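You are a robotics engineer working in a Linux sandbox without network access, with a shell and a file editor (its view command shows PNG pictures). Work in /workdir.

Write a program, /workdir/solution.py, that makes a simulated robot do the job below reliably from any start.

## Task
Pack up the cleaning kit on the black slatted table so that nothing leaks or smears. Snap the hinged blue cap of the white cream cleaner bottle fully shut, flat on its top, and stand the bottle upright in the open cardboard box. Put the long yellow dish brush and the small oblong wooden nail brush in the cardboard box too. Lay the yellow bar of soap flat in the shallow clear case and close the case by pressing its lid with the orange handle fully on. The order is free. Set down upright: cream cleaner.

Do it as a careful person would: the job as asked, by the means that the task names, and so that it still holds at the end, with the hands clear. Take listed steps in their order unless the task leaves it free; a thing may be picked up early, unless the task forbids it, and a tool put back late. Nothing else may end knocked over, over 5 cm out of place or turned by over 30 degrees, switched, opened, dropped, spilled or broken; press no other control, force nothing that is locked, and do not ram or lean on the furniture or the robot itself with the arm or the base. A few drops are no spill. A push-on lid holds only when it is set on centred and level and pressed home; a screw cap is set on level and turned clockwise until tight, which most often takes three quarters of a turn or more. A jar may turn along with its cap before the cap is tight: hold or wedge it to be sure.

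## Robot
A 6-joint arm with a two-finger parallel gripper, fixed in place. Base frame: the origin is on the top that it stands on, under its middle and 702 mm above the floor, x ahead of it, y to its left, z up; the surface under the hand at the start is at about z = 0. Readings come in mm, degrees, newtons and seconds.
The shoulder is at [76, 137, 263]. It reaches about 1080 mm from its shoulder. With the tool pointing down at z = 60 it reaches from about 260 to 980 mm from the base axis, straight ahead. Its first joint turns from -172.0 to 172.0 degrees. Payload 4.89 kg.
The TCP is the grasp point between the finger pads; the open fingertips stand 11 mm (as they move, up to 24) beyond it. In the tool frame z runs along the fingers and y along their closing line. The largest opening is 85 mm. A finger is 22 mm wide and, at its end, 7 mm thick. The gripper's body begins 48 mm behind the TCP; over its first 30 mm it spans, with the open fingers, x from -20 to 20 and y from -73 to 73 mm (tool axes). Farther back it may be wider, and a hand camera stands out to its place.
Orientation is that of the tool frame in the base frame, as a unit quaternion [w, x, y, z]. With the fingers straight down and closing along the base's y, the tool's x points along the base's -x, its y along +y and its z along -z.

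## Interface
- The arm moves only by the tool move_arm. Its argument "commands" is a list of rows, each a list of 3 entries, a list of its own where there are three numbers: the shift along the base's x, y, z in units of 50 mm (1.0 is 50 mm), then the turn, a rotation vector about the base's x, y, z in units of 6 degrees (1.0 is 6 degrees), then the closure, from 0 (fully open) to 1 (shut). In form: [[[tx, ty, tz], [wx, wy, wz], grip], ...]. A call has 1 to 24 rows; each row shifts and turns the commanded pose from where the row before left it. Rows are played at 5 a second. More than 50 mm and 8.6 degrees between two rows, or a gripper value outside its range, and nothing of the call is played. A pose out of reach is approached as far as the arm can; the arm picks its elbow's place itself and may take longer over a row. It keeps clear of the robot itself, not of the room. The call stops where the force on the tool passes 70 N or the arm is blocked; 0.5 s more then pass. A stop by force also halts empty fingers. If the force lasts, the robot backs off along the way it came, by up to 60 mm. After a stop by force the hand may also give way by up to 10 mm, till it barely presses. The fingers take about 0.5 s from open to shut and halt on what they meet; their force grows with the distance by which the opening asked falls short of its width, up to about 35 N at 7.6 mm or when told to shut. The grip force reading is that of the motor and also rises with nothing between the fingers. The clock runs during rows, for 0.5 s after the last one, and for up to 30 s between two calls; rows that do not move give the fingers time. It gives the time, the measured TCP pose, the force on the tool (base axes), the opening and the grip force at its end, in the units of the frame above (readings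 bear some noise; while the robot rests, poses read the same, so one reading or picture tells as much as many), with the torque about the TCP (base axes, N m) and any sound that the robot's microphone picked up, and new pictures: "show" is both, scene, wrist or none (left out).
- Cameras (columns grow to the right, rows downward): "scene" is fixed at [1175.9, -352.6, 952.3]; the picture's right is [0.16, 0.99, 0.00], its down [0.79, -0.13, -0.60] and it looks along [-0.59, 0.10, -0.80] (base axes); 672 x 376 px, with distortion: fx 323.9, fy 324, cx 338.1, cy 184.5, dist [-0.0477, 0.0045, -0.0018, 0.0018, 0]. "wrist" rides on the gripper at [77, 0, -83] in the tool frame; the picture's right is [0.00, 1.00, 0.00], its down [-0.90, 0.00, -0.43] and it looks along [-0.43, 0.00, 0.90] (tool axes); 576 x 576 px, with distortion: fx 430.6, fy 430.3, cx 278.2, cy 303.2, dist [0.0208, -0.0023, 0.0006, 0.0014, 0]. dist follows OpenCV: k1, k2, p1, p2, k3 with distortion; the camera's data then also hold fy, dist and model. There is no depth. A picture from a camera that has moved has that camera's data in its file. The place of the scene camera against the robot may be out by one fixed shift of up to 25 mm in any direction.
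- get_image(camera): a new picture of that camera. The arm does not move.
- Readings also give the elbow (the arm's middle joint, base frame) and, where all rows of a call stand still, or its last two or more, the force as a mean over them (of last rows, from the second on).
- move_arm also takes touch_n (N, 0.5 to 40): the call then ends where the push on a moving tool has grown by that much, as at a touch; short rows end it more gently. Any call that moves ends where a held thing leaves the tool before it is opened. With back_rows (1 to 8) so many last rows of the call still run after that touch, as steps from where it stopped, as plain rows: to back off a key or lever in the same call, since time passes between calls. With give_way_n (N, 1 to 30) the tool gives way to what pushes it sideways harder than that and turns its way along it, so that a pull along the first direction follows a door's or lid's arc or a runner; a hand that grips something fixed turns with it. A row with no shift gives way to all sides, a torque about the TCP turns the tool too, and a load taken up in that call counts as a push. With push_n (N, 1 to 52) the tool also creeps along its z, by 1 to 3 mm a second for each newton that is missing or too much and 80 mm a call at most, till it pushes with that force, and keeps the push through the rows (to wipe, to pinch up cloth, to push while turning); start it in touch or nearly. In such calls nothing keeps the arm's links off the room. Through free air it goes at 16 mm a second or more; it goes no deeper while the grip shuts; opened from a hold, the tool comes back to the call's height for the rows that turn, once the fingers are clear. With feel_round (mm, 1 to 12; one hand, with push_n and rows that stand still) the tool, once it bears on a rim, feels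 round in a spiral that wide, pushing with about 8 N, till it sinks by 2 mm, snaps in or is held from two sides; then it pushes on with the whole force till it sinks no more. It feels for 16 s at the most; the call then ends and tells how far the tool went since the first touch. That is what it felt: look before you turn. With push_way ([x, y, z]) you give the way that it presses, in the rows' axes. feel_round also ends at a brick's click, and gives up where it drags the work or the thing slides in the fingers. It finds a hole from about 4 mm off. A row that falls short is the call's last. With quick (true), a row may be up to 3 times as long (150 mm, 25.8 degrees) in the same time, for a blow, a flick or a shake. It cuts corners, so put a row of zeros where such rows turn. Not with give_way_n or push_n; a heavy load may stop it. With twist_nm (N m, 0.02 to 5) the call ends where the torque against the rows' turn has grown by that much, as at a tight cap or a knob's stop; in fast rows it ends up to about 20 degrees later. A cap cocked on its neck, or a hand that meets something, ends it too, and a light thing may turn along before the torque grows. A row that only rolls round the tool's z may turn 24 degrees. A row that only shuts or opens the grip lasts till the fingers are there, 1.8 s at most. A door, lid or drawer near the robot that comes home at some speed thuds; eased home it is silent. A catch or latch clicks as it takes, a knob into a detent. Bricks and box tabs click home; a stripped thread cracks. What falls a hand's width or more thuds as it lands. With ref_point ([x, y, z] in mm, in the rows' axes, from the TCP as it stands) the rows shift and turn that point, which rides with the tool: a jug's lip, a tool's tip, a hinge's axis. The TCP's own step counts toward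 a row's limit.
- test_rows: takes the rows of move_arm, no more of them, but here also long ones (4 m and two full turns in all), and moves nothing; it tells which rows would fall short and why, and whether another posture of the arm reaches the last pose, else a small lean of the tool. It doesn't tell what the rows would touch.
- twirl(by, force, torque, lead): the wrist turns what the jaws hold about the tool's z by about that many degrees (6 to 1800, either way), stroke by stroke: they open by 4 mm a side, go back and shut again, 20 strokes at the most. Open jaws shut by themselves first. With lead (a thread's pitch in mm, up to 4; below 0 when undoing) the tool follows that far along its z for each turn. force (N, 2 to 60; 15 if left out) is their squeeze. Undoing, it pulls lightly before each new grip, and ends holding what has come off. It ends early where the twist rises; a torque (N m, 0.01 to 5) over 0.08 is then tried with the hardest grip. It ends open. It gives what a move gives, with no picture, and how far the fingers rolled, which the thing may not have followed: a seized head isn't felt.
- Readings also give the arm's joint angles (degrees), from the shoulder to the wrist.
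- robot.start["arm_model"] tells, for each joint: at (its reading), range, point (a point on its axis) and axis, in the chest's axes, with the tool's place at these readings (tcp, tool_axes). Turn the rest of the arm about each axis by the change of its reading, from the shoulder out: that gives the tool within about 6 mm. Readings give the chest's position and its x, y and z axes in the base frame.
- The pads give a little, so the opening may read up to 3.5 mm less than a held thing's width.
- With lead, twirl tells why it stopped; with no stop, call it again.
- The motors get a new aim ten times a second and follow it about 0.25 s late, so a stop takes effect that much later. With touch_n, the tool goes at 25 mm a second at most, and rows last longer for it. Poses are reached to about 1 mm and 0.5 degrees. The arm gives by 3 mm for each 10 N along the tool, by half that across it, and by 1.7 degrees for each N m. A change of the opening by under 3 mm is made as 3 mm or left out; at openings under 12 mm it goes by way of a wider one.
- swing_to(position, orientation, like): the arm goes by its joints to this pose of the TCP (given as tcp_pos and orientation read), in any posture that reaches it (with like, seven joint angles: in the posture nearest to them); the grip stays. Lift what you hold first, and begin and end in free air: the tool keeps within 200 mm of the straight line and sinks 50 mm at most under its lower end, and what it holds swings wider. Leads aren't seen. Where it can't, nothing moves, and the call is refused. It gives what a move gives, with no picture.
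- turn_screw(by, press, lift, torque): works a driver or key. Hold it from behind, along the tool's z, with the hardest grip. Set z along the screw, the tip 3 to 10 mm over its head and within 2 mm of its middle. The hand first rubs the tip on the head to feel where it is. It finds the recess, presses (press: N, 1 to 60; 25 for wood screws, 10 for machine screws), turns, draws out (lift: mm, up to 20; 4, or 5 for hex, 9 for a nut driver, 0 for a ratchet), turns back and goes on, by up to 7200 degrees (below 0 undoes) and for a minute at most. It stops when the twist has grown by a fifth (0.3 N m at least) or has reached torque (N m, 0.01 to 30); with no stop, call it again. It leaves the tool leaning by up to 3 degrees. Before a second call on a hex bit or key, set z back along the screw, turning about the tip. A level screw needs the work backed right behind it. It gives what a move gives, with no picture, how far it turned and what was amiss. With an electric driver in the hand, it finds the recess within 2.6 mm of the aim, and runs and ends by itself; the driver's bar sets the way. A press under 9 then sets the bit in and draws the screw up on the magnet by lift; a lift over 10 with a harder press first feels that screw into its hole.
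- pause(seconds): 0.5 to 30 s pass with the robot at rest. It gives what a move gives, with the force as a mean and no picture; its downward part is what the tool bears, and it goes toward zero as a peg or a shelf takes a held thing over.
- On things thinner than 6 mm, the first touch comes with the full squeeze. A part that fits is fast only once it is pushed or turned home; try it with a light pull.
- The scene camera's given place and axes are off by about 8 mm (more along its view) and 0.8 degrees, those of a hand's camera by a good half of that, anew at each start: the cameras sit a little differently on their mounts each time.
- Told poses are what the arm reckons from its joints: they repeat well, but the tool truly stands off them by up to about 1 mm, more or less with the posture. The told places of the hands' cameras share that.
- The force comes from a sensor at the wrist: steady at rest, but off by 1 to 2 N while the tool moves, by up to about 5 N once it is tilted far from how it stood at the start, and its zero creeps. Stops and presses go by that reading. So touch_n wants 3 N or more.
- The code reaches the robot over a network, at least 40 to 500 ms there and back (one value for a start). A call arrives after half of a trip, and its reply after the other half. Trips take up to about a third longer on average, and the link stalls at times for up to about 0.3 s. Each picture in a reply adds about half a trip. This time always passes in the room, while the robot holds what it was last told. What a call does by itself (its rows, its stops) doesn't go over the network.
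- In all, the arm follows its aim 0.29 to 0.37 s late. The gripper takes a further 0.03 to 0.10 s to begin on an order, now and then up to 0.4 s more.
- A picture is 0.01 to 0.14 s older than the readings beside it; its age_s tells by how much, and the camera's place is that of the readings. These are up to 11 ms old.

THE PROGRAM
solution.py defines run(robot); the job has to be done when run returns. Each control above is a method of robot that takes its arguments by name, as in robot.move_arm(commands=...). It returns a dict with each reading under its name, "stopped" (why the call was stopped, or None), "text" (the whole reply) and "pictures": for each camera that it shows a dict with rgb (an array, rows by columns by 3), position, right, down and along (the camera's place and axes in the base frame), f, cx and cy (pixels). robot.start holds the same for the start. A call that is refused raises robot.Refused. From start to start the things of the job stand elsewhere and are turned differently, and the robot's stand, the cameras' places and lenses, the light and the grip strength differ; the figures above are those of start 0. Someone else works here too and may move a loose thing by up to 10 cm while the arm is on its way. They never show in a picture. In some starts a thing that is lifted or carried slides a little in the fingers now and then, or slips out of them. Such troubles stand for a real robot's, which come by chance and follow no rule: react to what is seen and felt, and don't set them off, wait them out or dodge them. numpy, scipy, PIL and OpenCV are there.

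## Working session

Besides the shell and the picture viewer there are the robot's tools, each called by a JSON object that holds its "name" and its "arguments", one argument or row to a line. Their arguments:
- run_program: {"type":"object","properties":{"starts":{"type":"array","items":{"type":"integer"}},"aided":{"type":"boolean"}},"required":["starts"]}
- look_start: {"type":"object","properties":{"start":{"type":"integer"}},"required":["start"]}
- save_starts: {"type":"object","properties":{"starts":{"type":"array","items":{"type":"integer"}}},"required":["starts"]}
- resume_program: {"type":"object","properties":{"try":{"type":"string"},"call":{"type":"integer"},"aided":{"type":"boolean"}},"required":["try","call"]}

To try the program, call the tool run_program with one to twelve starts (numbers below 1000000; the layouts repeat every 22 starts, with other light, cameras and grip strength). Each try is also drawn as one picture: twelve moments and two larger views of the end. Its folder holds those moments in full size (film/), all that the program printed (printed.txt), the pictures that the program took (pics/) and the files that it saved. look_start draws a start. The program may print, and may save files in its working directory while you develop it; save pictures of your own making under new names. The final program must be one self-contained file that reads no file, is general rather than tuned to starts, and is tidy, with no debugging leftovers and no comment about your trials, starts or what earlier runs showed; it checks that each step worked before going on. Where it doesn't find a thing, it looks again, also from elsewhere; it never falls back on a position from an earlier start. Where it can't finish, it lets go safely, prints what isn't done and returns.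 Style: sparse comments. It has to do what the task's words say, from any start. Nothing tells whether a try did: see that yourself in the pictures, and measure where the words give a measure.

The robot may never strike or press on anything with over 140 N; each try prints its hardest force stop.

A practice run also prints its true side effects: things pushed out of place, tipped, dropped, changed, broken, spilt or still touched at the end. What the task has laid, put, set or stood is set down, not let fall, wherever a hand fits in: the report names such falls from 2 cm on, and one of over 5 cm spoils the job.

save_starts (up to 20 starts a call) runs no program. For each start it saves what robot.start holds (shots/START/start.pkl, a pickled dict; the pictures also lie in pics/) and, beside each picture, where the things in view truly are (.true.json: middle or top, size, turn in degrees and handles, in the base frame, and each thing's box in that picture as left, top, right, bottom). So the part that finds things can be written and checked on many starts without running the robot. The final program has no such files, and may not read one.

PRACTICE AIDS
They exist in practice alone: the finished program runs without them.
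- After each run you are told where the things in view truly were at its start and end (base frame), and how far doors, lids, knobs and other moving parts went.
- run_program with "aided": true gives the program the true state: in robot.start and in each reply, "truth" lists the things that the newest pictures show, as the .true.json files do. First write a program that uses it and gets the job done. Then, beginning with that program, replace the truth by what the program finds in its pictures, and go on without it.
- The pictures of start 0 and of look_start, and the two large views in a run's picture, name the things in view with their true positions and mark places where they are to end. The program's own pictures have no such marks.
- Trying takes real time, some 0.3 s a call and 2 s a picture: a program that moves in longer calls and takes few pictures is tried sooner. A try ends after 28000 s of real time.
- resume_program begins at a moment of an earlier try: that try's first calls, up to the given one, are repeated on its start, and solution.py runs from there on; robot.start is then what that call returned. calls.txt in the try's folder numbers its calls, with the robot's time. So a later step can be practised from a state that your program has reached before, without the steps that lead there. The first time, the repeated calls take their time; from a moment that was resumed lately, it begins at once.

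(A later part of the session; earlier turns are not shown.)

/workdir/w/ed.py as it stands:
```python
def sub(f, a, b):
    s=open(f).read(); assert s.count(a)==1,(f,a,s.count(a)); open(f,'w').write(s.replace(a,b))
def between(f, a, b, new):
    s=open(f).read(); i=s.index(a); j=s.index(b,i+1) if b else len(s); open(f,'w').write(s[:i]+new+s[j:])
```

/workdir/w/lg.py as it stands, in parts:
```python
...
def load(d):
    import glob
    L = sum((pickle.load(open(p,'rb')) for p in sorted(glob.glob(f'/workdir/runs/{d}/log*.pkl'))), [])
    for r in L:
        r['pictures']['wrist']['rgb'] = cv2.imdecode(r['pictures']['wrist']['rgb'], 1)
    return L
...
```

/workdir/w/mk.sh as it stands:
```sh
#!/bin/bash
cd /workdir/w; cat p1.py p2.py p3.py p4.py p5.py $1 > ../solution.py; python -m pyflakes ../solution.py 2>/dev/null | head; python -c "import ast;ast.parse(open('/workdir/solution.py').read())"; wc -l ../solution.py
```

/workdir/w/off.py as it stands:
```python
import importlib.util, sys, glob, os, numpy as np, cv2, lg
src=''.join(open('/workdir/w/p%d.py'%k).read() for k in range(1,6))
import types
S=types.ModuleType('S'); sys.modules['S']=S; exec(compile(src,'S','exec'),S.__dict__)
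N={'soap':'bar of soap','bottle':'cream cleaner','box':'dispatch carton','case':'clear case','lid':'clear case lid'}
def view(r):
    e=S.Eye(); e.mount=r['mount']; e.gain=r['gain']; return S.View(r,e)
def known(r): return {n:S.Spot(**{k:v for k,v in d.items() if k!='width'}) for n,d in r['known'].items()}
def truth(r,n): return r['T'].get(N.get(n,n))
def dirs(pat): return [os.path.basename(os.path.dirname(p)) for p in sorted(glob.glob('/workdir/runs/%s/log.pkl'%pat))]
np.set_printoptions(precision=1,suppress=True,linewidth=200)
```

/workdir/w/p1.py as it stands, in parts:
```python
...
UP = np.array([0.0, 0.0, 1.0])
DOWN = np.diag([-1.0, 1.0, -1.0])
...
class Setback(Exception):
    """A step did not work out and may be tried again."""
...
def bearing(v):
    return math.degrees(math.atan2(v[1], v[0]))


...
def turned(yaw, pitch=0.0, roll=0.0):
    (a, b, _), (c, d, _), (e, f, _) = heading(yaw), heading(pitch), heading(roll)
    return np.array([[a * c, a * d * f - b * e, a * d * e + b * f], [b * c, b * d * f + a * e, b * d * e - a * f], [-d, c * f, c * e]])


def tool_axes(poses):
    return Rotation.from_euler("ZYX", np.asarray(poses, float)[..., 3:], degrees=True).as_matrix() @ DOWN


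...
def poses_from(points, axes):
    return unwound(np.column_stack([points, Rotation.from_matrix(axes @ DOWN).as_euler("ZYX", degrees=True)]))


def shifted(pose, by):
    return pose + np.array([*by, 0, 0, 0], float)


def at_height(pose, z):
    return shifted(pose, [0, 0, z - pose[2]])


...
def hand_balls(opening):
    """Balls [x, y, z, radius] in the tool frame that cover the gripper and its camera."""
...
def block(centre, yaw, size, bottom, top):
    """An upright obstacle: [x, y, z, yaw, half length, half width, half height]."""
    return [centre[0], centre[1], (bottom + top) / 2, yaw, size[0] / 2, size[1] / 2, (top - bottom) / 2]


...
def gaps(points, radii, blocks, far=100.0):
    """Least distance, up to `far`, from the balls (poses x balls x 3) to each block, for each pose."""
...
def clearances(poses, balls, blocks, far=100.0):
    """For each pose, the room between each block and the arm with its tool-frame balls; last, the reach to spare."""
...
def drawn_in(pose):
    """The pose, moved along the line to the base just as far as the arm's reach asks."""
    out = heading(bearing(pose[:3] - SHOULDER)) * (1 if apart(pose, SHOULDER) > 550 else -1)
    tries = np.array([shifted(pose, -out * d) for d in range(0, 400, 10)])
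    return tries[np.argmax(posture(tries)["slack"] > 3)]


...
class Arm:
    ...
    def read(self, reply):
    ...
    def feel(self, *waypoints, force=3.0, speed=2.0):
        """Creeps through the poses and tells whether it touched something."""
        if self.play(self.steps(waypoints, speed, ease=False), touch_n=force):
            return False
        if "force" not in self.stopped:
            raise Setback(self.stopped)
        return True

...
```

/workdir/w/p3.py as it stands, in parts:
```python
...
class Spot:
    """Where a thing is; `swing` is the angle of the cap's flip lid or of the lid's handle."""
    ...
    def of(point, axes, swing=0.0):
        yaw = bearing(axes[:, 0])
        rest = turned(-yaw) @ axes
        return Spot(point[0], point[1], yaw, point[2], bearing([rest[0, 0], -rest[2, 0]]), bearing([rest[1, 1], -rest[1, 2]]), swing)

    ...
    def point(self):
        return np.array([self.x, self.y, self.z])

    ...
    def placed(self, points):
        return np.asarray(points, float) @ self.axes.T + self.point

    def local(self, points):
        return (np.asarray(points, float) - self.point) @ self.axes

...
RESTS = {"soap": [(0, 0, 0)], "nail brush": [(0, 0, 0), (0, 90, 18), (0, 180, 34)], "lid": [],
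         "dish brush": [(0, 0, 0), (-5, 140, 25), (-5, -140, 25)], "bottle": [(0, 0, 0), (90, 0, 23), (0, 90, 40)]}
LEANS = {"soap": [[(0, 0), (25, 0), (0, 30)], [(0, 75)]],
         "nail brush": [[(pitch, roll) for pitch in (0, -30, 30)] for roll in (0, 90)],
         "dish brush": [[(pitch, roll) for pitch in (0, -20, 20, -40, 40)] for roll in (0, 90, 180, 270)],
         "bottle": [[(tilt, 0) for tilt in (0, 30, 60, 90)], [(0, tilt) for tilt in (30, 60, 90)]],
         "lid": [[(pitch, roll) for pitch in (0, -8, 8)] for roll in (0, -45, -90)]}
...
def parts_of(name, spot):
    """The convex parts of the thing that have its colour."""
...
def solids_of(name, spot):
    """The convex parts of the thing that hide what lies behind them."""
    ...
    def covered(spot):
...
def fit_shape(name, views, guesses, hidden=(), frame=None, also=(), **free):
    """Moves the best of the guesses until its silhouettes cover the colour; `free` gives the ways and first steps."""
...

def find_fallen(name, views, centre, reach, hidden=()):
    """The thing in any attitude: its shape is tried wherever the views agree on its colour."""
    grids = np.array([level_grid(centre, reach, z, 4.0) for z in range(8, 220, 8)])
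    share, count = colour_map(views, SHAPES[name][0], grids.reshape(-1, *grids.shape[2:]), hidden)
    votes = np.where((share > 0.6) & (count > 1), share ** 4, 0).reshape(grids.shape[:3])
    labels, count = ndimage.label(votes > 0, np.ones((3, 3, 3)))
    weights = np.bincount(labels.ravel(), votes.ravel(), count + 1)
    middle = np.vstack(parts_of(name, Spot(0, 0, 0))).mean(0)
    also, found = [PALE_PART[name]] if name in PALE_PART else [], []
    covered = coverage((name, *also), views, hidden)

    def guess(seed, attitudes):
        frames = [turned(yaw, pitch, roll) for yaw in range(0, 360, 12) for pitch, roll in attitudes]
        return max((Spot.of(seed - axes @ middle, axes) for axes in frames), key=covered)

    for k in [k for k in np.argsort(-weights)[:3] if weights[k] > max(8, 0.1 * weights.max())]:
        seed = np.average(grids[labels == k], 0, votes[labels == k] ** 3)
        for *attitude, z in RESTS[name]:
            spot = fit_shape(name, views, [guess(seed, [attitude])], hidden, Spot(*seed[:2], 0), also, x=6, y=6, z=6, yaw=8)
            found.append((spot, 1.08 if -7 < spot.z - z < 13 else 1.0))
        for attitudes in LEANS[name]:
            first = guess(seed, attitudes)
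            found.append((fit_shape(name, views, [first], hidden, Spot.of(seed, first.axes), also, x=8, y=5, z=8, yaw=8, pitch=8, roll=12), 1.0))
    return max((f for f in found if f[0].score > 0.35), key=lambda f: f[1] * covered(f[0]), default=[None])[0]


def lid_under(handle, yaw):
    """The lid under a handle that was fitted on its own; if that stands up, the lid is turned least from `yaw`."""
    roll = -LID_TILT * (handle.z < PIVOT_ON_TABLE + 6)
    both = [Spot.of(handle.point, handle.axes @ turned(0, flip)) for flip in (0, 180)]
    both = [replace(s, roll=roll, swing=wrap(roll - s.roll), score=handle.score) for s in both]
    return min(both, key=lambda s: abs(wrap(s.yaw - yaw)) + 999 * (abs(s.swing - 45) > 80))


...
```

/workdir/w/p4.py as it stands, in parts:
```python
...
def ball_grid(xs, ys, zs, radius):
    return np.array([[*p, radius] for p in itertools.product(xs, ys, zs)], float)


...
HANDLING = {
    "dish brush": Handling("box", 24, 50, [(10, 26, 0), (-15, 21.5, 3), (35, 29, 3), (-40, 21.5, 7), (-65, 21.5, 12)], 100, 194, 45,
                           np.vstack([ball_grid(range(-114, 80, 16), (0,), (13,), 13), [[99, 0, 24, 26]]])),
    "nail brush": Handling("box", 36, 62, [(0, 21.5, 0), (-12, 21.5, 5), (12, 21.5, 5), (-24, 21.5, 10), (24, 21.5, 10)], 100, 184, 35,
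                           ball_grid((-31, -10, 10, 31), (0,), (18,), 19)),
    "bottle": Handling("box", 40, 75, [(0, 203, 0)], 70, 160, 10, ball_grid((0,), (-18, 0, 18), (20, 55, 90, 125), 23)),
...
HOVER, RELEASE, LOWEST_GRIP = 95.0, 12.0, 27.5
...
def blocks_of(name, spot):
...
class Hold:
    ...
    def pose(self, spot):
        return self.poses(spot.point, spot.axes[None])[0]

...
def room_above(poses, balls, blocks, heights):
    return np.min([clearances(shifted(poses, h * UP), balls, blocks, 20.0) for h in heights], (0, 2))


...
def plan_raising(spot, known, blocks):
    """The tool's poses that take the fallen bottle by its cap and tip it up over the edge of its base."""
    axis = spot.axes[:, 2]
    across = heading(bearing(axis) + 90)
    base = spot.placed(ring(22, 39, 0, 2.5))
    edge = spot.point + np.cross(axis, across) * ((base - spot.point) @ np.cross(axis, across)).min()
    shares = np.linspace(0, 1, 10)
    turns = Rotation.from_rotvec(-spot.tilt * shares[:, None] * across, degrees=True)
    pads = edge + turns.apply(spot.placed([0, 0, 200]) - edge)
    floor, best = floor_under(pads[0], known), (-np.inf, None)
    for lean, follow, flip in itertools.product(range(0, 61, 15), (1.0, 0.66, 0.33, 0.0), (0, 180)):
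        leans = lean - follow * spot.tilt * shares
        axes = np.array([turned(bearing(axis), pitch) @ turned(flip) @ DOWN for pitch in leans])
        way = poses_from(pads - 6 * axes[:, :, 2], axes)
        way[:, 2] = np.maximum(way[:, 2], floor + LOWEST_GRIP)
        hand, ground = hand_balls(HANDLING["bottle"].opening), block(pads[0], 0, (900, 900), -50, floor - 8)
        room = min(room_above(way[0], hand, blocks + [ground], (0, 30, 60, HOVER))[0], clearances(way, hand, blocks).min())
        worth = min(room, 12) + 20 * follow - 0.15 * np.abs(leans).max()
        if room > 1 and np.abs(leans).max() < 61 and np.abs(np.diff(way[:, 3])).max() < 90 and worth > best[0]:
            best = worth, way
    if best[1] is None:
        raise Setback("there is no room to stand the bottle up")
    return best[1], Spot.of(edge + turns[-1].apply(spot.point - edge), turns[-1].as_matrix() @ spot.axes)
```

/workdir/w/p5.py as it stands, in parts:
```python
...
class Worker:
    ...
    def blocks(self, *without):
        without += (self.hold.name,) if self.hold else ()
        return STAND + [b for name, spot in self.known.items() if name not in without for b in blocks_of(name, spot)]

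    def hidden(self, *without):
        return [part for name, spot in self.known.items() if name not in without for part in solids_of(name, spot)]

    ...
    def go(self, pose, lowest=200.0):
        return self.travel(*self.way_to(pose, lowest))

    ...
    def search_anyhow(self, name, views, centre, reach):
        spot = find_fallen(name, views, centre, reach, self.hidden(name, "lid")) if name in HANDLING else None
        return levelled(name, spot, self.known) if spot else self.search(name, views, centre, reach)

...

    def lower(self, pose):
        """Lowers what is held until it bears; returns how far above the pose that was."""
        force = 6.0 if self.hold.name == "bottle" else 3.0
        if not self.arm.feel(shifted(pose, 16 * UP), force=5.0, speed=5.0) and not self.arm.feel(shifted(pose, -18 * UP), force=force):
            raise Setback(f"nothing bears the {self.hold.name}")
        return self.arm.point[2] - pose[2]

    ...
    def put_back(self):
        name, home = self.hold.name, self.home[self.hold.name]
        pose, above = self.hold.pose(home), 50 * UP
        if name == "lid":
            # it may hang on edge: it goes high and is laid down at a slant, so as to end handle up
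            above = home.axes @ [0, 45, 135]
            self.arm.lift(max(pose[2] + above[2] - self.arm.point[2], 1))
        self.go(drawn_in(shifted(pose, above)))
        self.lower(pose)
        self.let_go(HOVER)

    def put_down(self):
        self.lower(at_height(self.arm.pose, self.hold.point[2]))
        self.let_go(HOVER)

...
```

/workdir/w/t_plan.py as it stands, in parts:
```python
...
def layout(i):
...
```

View /workdir/w/sheet.png

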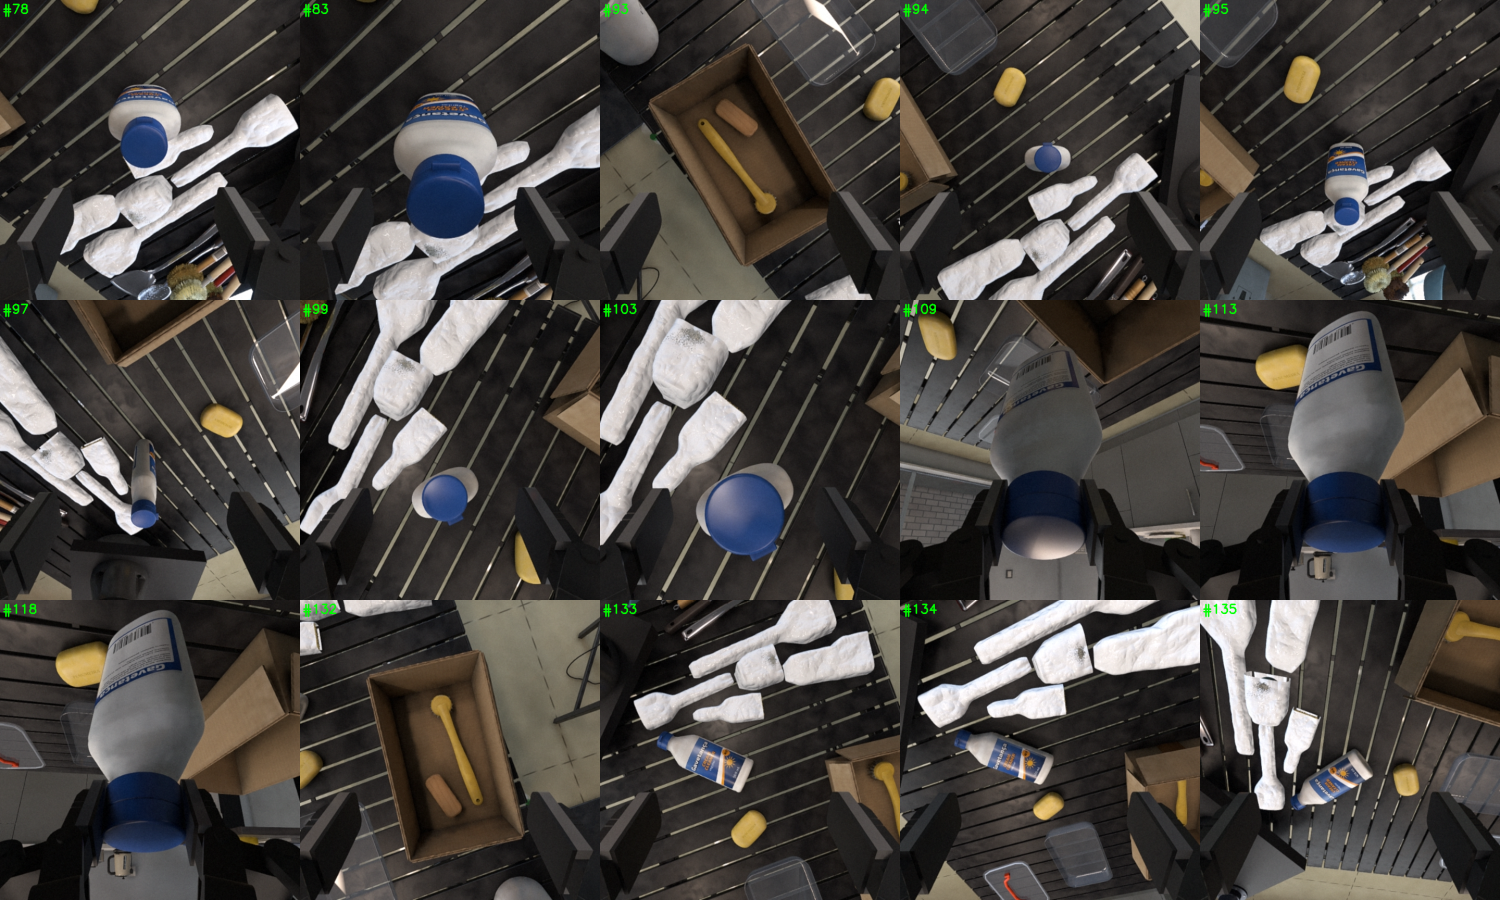

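```bash
cd /workdir/w && cat t_mc.py | head -60
```

```text
import sys
src=open('t_plan.py').read().split("if __name__")[0].replace("'p4')","'%s')"%sys.argv[1]); exec(src)
import collections
rng=np.random.default_rng(1); C=collections.Counter()
def feasible(n,s,K,B):
    H=HANDLING[n]
    for pose,cost in grasps(n,s,floor_under(s.point,K)):
        o=H.width+14
        if room_above(pose,hand_balls(o),B,(0,30,60,HOVER))[0]>1 and clearances(pose,hand_balls(H.width),B).min()>0: return True
    return False
for i in range(22):
    K0=layout(i)
    for n in ('nail brush','dish brush','soap'):
        H=HANDLING[n]
        for mode in ('mover','drop'):
          for k in range(12):
            K=dict(K0); K.pop('bottle')
            if n=='soap': K.pop('nail brush'); K.pop('dish brush')
            if n=='dish brush': K.pop('nail brush')
            s=replace(K[n])
            if mode=='mover':
                d=rng.uniform(50,100)*heading(rng.uniform(0,360)); s.x+=d[0]; s.y+=d[1]
            else:
                t=K[H.target]; p=between(np.array([s.x,s.y,0,0,0,0]),np.array([t.x,t.y,0,0,0,0]),[rng.uniform(0,1)])[0]
                s.x,s.y=p[:2]+rng.normal(0,25,2); s.yaw=rng.uniform(0,360)
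            s.z=floor_under(s.point,K)
            B=blocks(K,[n])
            if gaps(s.placed(H.balls[:,:3])[None],H.balls[:,3],B).min()<(5 if mode=='mover' else 0): C[mode,n,'overlap']+=1; continue
            K[n]=s
            if in_place(n,K): C[mode,n,'placed']+=1; continue
            C[mode,n,'ok' if feasible(n,s,K,B) else 'NO']+=1
for k in sorted(C): print(k,C[k])
```

```bash
cd /workdir/w && cat drop.py; grep -h "plan_raising\|anyhow bottle" /workdir/runs/0[12]*/dev.txt | cut -c1-180 | head -20
```

```text
# ---- deliberate drops
_rng = [None]; _left = {'nail brush': 1, 'dish brush': 1, 'bottle': 1, 'soap': 1, 'lid': 1}; _armed = [None]
_bring = Worker.bring
def _b(self):
    n = self.hold.name
    if _rng[0] is None: _rng[0] = np.random.default_rng(int(abs(self.eye.mount).sum() * 1e4))
    if _left.get(n): _left[n] -= 1; _armed[0] = _rng[0].uniform(0.1, 0.97)
    try: return _bring(self)
    finally: _armed[0] = None
Worker.bring = _b
_play = Arm.play
def _pl(self, steps, show='none', **o):
    if _armed[0] is not None and self.loaded and len(steps) > 4:
        k = max(1, min(int(_armed[0] * len(steps)), len(steps) - 2)); f = _armed[0]; _armed[0] = None
        row = lambda s, c: [[float(v) / 50 for v in s[:3]], [float(v) / 6 for v in s[3:]], c]
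        c = float(np.interp(self.opening + 3.5, [0, 17.2, 25.6, 37.9, 60.1, 85.3], [1, 0.8, 0.7, 0.55, 0.3, 0]))
        rows = [row(s, 1.0) for s in steps[:k]] + [row(s, c) for s in steps[k:k + 2]] + [row(np.zeros(6), c)] * 4 + [row(np.zeros(6), 1.0)] * 3
        while len(rows) > 24: n = min(24, len(rows) - 24); self.read(self.robot.move_arm(commands=rows[:n])); rows = rows[n:]
        self.read(self.robot.move_arm(commands=rows)); _p('  == DROP at %.2f' % f, self.point, self.opening)
        if self.opening > 3: _p('  == still held')
        raise Setback('dropped on purpose')
    return _play(self, steps, show, **o)
Arm.play = _pl
#141 t337 search_anyhow bottle (610.0 -49.1 21.4 y-145.3 p86 r-22 sw0 s0.50) err[-3.4 -3.   5.4] T[557.0, -132.0, 23.0] y-32.0 t90 cap0.0
#144 t348 search_anyhow bottle (610.2 -46.4 24.8 y-57.9 p86 r65 sw0 s0.68) err[-2.7 -0.8  5. ] T[557.0, -132.0, 23.0] y-32.0 t90 cap0.0
#147 t357 search_anyhow bottle (610.3 -45.8 26.7 y-116.3 p89 r6 sw0 s0.79) err[-2.1 -0.7  4.8] T[557.0, -132.0, 23.0] y-32.0 t90 cap0.0
#148 t378 search_anyhow bottle (470.1 -14.8 39.2 y-39.5 p7 r88 sw0 s0.70) err[-1.  -1.5  4.3] T[406.0, -93.0, 39.0] y-43.0 t90 cap-0.0
#152 t396 search_anyhow bottle (469.5 -17.7 44.9 y-40.1 p7 r90 sw0 s0.80) err[-2.9 -3.4  5.3] T[406.0, -93.0, 39.0] y-43.0 t90 cap-0.0
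#155 t409 search_anyhow bottle (468.8 -14.6 34.3 y-40.1 p11 r84 sw0 s0.61) err[-1.7 -1.3  5.1] T[406.0, -93.0, 39.0] y-43.0 t90 cap-0.0
#189 t480 search_anyhow bottle (434.5 12.8 0.0 y76.8 p0 r0 sw0 s0.91) err[-0.5 -0.2  0. ] T[435.0, 13.0, 103.0] y-9.0 t0 cap-0.0
#113 t317 search_anyhow bottle (472.7 26.7 0.0 y129.1 p0 r0 sw0 s0.91) err[-0.3  0.7  0. ] T[473.0, 26.0, 103.0] y-138.0 t0 cap-0.0
#148 t398 search_anyhow bottle (473.2 26.5 0.0 y134.9 p0 r0 sw0 s0.91) err[-0.8  0.5  0. ] T[474.0, 26.0, 103.0] y-135.0 t0 cap0.0
#97 t254 search_anyhow bottle (442.8 159.5 134.7 y0.8 p-40 r64 sw0 s0.80) err[26.  89.5 66.1] T[389.0, -23.0, 103.0] y9.0 t0 cap-0.0
#135 t353 search_anyhow bottle (443.0 -65.3 27.8 y-179.7 p90 r0 sw0 s0.63) err[-0.   1.1  4.8] T[340.0, -67.0, 23.0] y91.0 t90 cap0.0
#138 t368 search_anyhow bottle (442.4 -64.9 30.1 y-179.7 p90 r-0 sw0 s0.64) err[-0.6  1.7  7.1] T[340.0, -67.0, 23.0] y91.0 t90 cap0.0
#141 t382 search_anyhow bottle (442.4 -63.9 32.5 y-179.5 p90 r0 sw0 s0.60) err[-0.6  2.1  9.5] T[340.0, -67.0, 23.0] y91.0 t90 cap0.0
#217 t548 search_anyhow bottle (443.4 -64.8 31.5 y-179.7 p90 r-0 sw0 s0.60) err[0.4 1.6 8.5] T[340.0, -67.0, 23.0] y91.0 t90 cap0.0
#229 t573 search_anyhow bottle (442.5 -64.7 29.5 y-179.6 p90 r0 sw0 s0.60) err[-0.5  1.5  6.5] T[340.0, -67.0, 23.0] y91.0 t90 cap0.0
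#241 t597 search_anyhow bottle (443.0 -65.3 29.5 y-179.7 p90 r-0 sw0 s0.60) err[-0.   1.2  6.5] T[340.0, -67.0, 23.0] y91.0 t90 cap0.0
#253 t622 search_anyhow bottle (442.2 -64.9 30.3 y-179.5 p90 r-0 sw0 s0.60) err[-0.8  1.2  7.3] T[340.0, -67.0, 23.0] y91.0 t90 cap0.0
#265 t647 search_anyhow bottle (442.3 -65.7 30.4 y-179.9 p90 r-0 sw0 s0.59) err[-0.7  1.1  7.4] T[340.0, -67.0, 23.0] y91.0 t90 cap0.0
#277 t672 search_anyhow bottle (442.9 -65.7 29.7 y-179.9 p90 r-0 sw0 s0.60) err[-0.1  1.1  6.7] T[340.0, -67.0, 23.0] y91.0 t90 cap0.0
#289 t696 search_anyhow bottle (442.7 -65.1 31.1 y-179.7 p90 r-0 sw0 s0.60) err[-0.2  1.4  8.1] T[340.0, -67.0, 23.0] y91.0 t90 cap0.0
```

```bash
cd /workdir/w && python - <<'E'
from ed import *
sub('p3.py','''def find_fallen(name, views, centre, reach, hidden=()):''','''def find_fallen(name, views, centre, reach, hidden, props):''')
between('p3.py','''    for k in [k for k in np.argsort(-weights)[:3]''','''def lid_under(''','''    def likely(spot):
        """A thing leans or lies high only on one of the props."""
        points = np.vstack([part for shape in (name, *also) for part in parts_of(shape, spot)])
        if name == "lid" or gaps(points[None], np.zeros(len(points)), props).min() < 25:
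            return 1.0
        return 0.85 if points[:, 2].min() < 18 else 0.0

    for k in [k for k in np.argsort(-weights)[:3] if weights[k] > max(8, 0.1 * weights.max())]:
        seed = np.average(grids[labels == k], 0, votes[labels == k] ** 3)
        for *attitude, z in RESTS[name]:
            spot = fit_shape(name, views, [guess(seed, [attitude])], hidden, Spot(*seed[:2], 0), also, x=6, y=6, z=6, yaw=8)
            found.append((spot, 1.08 if -7 < spot.z - z < 13 else likely(spot)))
        for attitudes in LEANS[name]:
            first = guess(seed, attitudes)
            spot = fit_shape(name, views, [first], hidden, Spot.of(seed, first.axes), also, x=8, y=5, z=8, yaw=8, pitch=8, roll=12)
            found.append((spot, likely(spot)))
    return max((f for f in found if f[0].score > 0.35 and f[1]), key=lambda f: f[1] * covered(f[0]), default=[None])[0]


''')
sub('p5.py','''self.hidden(name, "lid")) if name in HANDLING''','''self.hidden(name, "lid"), self.blocks(name)) if name in HANDLING''')
sub('p5.py','''    def lower(self, pose):
''','''    def lower(self, pose, beyond=18.0):
''')
sub('p5.py',"not self.arm.feel(shifted(pose, -18 * UP), force=force)","not self.arm.feel(shifted(pose, -beyond * UP), force=force)")
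sub('p5.py','''        self.go(drawn_in(shifted(pose, above)))
        self.lower(pose)
''','''        self.go(drawn_in(shifted(pose, above)))
        self.lower(pose, pose[2])
''')
sub('p5.py','''        self.lower(at_height(self.arm.pose, self.hold.point[2]))
''','''        self.lower(at_height(self.arm.pose, self.hold.point[2]), self.hold.point[2])
''')
between('p4.py','''    for lean, follow, flip in itertools.product(range(0, 61, 15)''','''    if best[1] is None:
        raise Setback("there is no room to stand''','''    hand, ground = hand_balls(HANDLING["bottle"].opening), block(pads[0], 0, (900, 900), -50, floor - 8)
    for lean, follow, flip in itertools.product(range(-30, 61, 15), (1.0, 0.66, 0.33, 0.0), (0, 180)):
        leans = lean - follow * spot.tilt * shares
        if np.abs(leans).max() > 61:
            continue
        axes = np.array([turned(bearing(axis), pitch) @ turned(flip) @ DOWN for pitch in leans])
        way = poses_from(pads - 6 * axes[:, :, 2], axes)
        way[:, 2] = np.maximum(way[:, 2], floor + LOWEST_GRIP)
        room = min(room_above(way[0], hand, blocks + [ground], (0, 30, 60, HOVER))[0], clearances(way, hand, blocks).min())
        worth = min(room, 12) + 20 * follow - 0.15 * np.abs(leans).max() + 0.3 * min(lean, 0)
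        if room > 1 and np.abs(np.diff(way[:, 3])).max() < 90 and worth > best[0]:
            best = worth, way
''')
E
cat > t20.py <<'E'
from off import *
L=lg.load('024_start30')
for c in (97,135,138,141):
    k=[i for i,r in enumerate(L) if r['call']==c][0]; R=L[k-2:k+1]
    V=[view(r) for r in R]; K=known(R[-1]); n='bottle'; t=truth(R[-1],n)
    hid=[p for m,s in K.items() if m not in (n,'lid') for p in S.solids_of(m,s)]
    B=S.STAND+[b for m,s in K.items() if m!=n for b in S.blocks_of(m,s)]
    s=S.find_fallen(n,V,np.array(t['centre']),280,hid,B)
    print(c,'T',t['yaw'],t.get('tilt'),'| y%.0f p%.0f r%.0f z%.0f s%.2f'%(s.yaw,s.pitch,s.roll,s.z,s.score),s.placed([0,0,103])-t['centre'])
    if s.tilt>25:
        try: w,u=S.plan_raising(s,K,B); print(w[[0,-1]],u)
        except S.Setback as e: print(e)
E
python t20.py; sed -n 1,40p t_plan.py
```

```text
97 T 9.0 0 | y95 p-0 r-0 z2 s0.89 [0.3 1.1 2.1]
135 T 91.0 90 | y-180 p90 r0 z29 s0.62 [-0.4  1.6  5.7]
[[245.6 -65.6  33.9   0.1  30.   -0. ]
 [469.8 -65.1 209.7   0.1  59.7  -0. ]] Spot(x=np.float64(464.62106597994466), y=np.float64(-65.08530671450652), yaw=-179.87780798011065, z=np.float64(6.654121354740807), pitch=9.213864076586631e-15, roll=-6.509818563708613e-15, swing=0.0, score=0.0)
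138 T 91.0 90 | y-180 p90 r-0 z30 s0.64 [-0.4  1.6  7.3]
[[245.6 -65.6  35.5   0.1  30.   -0. ]
 [469.7 -65.1 211.3   0.1  59.7  -0. ]] Spot(x=np.float64(464.5506288574465), y=np.float64(-65.14710688116294), yaw=-179.87657899845527, z=np.float64(8.319656400342533), pitch=2.8527547136595956e-15, roll=-2.1158690367595867e-14, swing=0.0, score=0.0)
141 T 91.0 90 | y-179 p90 r0 z31 s0.61 [-1.   1.7  7.8]
[[245.  -66.1  36.    0.5  30.   -0. ]
 [469.2 -64.1 211.9   0.5  59.7  -0. ]] Spot(x=np.float64(463.9920327371687), y=np.float64(-64.18952116940521), yaw=-179.49503299205304, z=np.float64(8.836720922723822), pitch=-6.6889093307309555e-15, roll=1.0943078804912301e-14, swing=0.0, score=0.0)
for f in ('p1','p2','p3','p4'): exec(open(f+'.py').read())
import os; V=os.environ.get('V')
import json,glob,time,sys
np.set_printoptions(precision=0,suppress=True,linewidth=200)
def layout(i):
    T={}
    for f in glob.glob(f'/workdir/shots/{i}/pics/*scene.true.json'):
        j=json.load(open(f)); j=j if isinstance(j,list) else j['things']
        for t in j:
            if 'centre' in t and t['name'] not in T: T[t['name']]=t
    S=lambda n:Spot(*T[n]['centre'][:2],T[n]['yaw'])
    K={'box':S('dispatch carton'),'case':S('clear case'),'soap':S('bar of soap'),'nail brush':S('nail brush'),'dish brush':S('dish brush'),'bottle':S('cream cleaner')}
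    K['bottle'].yaw=bearing(np.subtract(T['cream cleaner']['centre'],T['cream cleaner flip lid']['pivot'])); K['bottle'].swing=0
    K['lid']=Spot(*{1:(602,-543),3:(602,-543),9:(567,-649),11:(708,-649),13:(708,-649),14:(708,-649),19:(708,-649),17:(638,-578)}.get(i,(567,-579)),-45,14,roll=-4)
    return K
def blocks(K,skip): return STAND+[b for n,s in K.items() if n not in skip for b in blocks_of(n,s)]
if __name__=='__main__':
  for i in map(int,sys.argv[1:]):
    K=layout(i); t=time.time(); print('layout',i,'box',K['box'].point[:2],K['box'].yaw,'shoulder in box',K['box'].local(SHOULDER)[:2])
    for n in ('nail brush','dish brush','bottle','soap','lid'):
        H=HANDLING[n]
        B=blocks(K,[n]+(['case','soap'] if n=='lid' else []))
        try: g,o=plan_grasp(n,K[n],K,B,[])
        except Setback: print('  NO PLAN',n); continue
        h=Hold(n,K[n],g); p,w=best_place(h,places(n,K,B),B,g); s=h.spot(p); tg=K[H.target]
        way,room=route(shifted(g,[0,0,40]),shifted(p,[0,0,H.rise]),np.vstack([hand_balls(H.width),h.balls()]),blocks(K,[n]),H.carried+h.point[2])
        r1,r2,r3=room_above(g,hand_balls(o),B,(0,30,60,90))[0],room_above(p,hand_balls(H.width+12),B,(0,40,80))[0],gaps(s.placed(H.balls[:,:3])[None],H.balls[:,3],B).min()
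        if V and n!='lid' and n!='soap' or min(r1,r2)<10 or (r3<10 or room<11) and n!='lid' or abs(g[4])>11 or abs(h.point[0]-H.grips[0][0])>5 or o!=H.opening: print('  %-10s'%n,'along %4.0f lean %4.0f open %d'%(h.point[0],g[4],o),'room %3.0f %3.0f'%(r1,r2),'thing %3.0f'%r3,'at',tg.local(s.point)[:2],round(wrap(s.yaw-tg.yaw)),round(s.roll),'turn',round(p[3]-g[3]),'route %3.0f z %3.0f'%(room,max(q[2] for q in way)))
        K[n]=s
    print('   %.1fs'%(time.time()-t))
```

```bash
cd /workdir/w && cat > t_mc2.py <<'E'
src=open('t_plan.py').read().split("if __name__")[0]; exec(src)
import collections
rng=np.random.default_rng(1); C=collections.Counter()
for i in range(22):
    K0=layout(i)
    for k in range(25):
        K=dict(K0); K.pop('nail brush'); K.pop('dish brush'); s=K['bottle']; t=K['box']
        p=between(np.array([s.x,s.y,0,0,0,0]),np.array([t.x,t.y,0,0,0,0]),[rng.uniform(0,0.6)])[0]
        s=Spot(*(p[:2]+rng.normal(0,20,2)),rng.uniform(0,360),23,pitch=90); K['bottle']=s
        B=blocks(K,['bottle'])
        pts=s.placed(ball_grid((0,),(-18,0,18),(20,55,90,125),23)[:,:3].tolist()+[[0,0,160],[0,0,195]])
        if gaps(pts[None],np.full(len(pts),21.),B).min()<0: C['overlap']+=1; continue
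        try:
            w,u=plan_raising(s,K,B); a=Rotation.from_matrix(tool_axes(w[0]).T@tool_axes(w[-1])).magnitude(); C['follow %.0f'%np.degrees(a)]+=1
        except Setback: C['NO']+=1; print(i,s.placed([0,0,200]),t.local(s.placed([0,0,200])),t.local(s.point))
print(C)
E
python t_mc2.py; python t_mc.py p4
```

```text
0 [ 691. -167.   23.] [-24. 175.  23.] [175. 155.  23.]
3 [ 705. -110.   23.] [  6. 145.  23.] [198. 199.  23.]
5 [ 673. -105.   23.] [ 13. 146.  23.] [184. 250.  23.]
5 [ 694. -136.   23.] [-22. 160.  23.] [175. 191.  23.]
6 [ 908. -100.   23.] [81. 64. 23.] [-105.  -10.   23.]
7 [865. -10.  23.] [52. 49. 23.] [-141.   -3.   23.]
8 [584. -45.  23.] [ 88. 160.  23.] [249. 278.  23.]
9 [ 819. -224.   23.] [ 55. -36.  23.] [-145.  -50.   23.]
9 [ 910. -172.   23.] [82. 64. 23.] [-109.    7.   23.]
10 [528. 124.  23.] [-235.  -93.   23.] [-139. -268.   23.]
10 [ 719. -162.   23.] [ 101. -167.   23.] [ -93. -215.   23.]
10 [ 437. -116.   23.] [-134. -329.   23.] [ -60. -143.   23.]
10 [ 725. -253.   23.] [ 168. -228.   23.] [ -13. -144.   23.]
11 [ 519. -162.   23.] [-343. -296.   23.] [-298. -101.   23.]
12 [ 895. -136.   23.] [ 59. -24.  23.] [-140.  -49.   23.]
12 [682.  72.  23.] [-233.  -79.   23.] [-269. -276.   23.]
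13 [867. 111.  23.] [-246.   85.   23.] [-233. -115.   23.]
14 [ 455. -183.   23.] [-405.  302.   23.] [-232.  203.   23.]
14 [ 774. -225.   23.] [-196.   59.   23.] [-237.  254.   23.]
14 [ 420. -201.   23.] [-443.  313.   23.] [-246.  283.   23.]
14 [ 738. -220.   23.] [-219.   86.   23.] [-235.  286.   23.]
15 [346. -76.  23.] [-232. -353.   23.] [-195. -157.   23.]
15 [ 650. -131.   23.] [  25. -182.   23.] [-174. -170.   23.]
15 [ 580. -192.   23.] [  17. -274.   23.] [-170. -203.   23.]
16 [523.  81.  23.] [196. 163.  23.] [ 27. 270.  23.]
17 [920. -61.  23.] [63. 56. 23.] [-120.  -24.   23.]
20 [ 334. -127.   23.] [310. 331.  23.] [180. 180.  23.]
20 [550. 103.  23.] [233.  25.  23.] [209. 224.  23.]
21 [ 929. -111.   23.] [88. 64. 23.] [-101.   -2.   23.]
21 [722. 131.  23.] [-226.  115.   23.] [-270.  -80.   23.]
21 [763. 135.  23.] [-197.  145.   23.] [-248.  -49.   23.]
Counter({'overlap': 351, 'follow 90': 127, 'NO': 31, 'follow 59': 27, 'follow 30': 13, 'follow 0': 1})
('drop', 'dish brush', 'ok') 82
('drop', 'dish brush', 'overlap') 180
('drop', 'dish brush', 'placed') 2
('drop', 'nail brush', 'NO') 2
('drop', 'nail brush', 'ok') 109
('drop', 'nail brush', 'overlap') 118
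('drop', 'nail brush', 'placed') 35
('drop', 'soap', 'ok') 111
('drop', 'soap', 'overlap') 130
('drop', 'soap', 'placed') 23
('mover', 'dish brush', 'ok') 227
('mover', 'dish brush', 'overlap') 37
('mover', 'nail brush', 'ok') 204
('mover', 'nail brush', 'overlap') 60
('mover', 'soap', 'ok') 247
('mover', 'soap', 'overlap') 17
```

```bash
cd /workdir/w && ./mk.sh dev.py
```

```text
1687 ../solution.py
```

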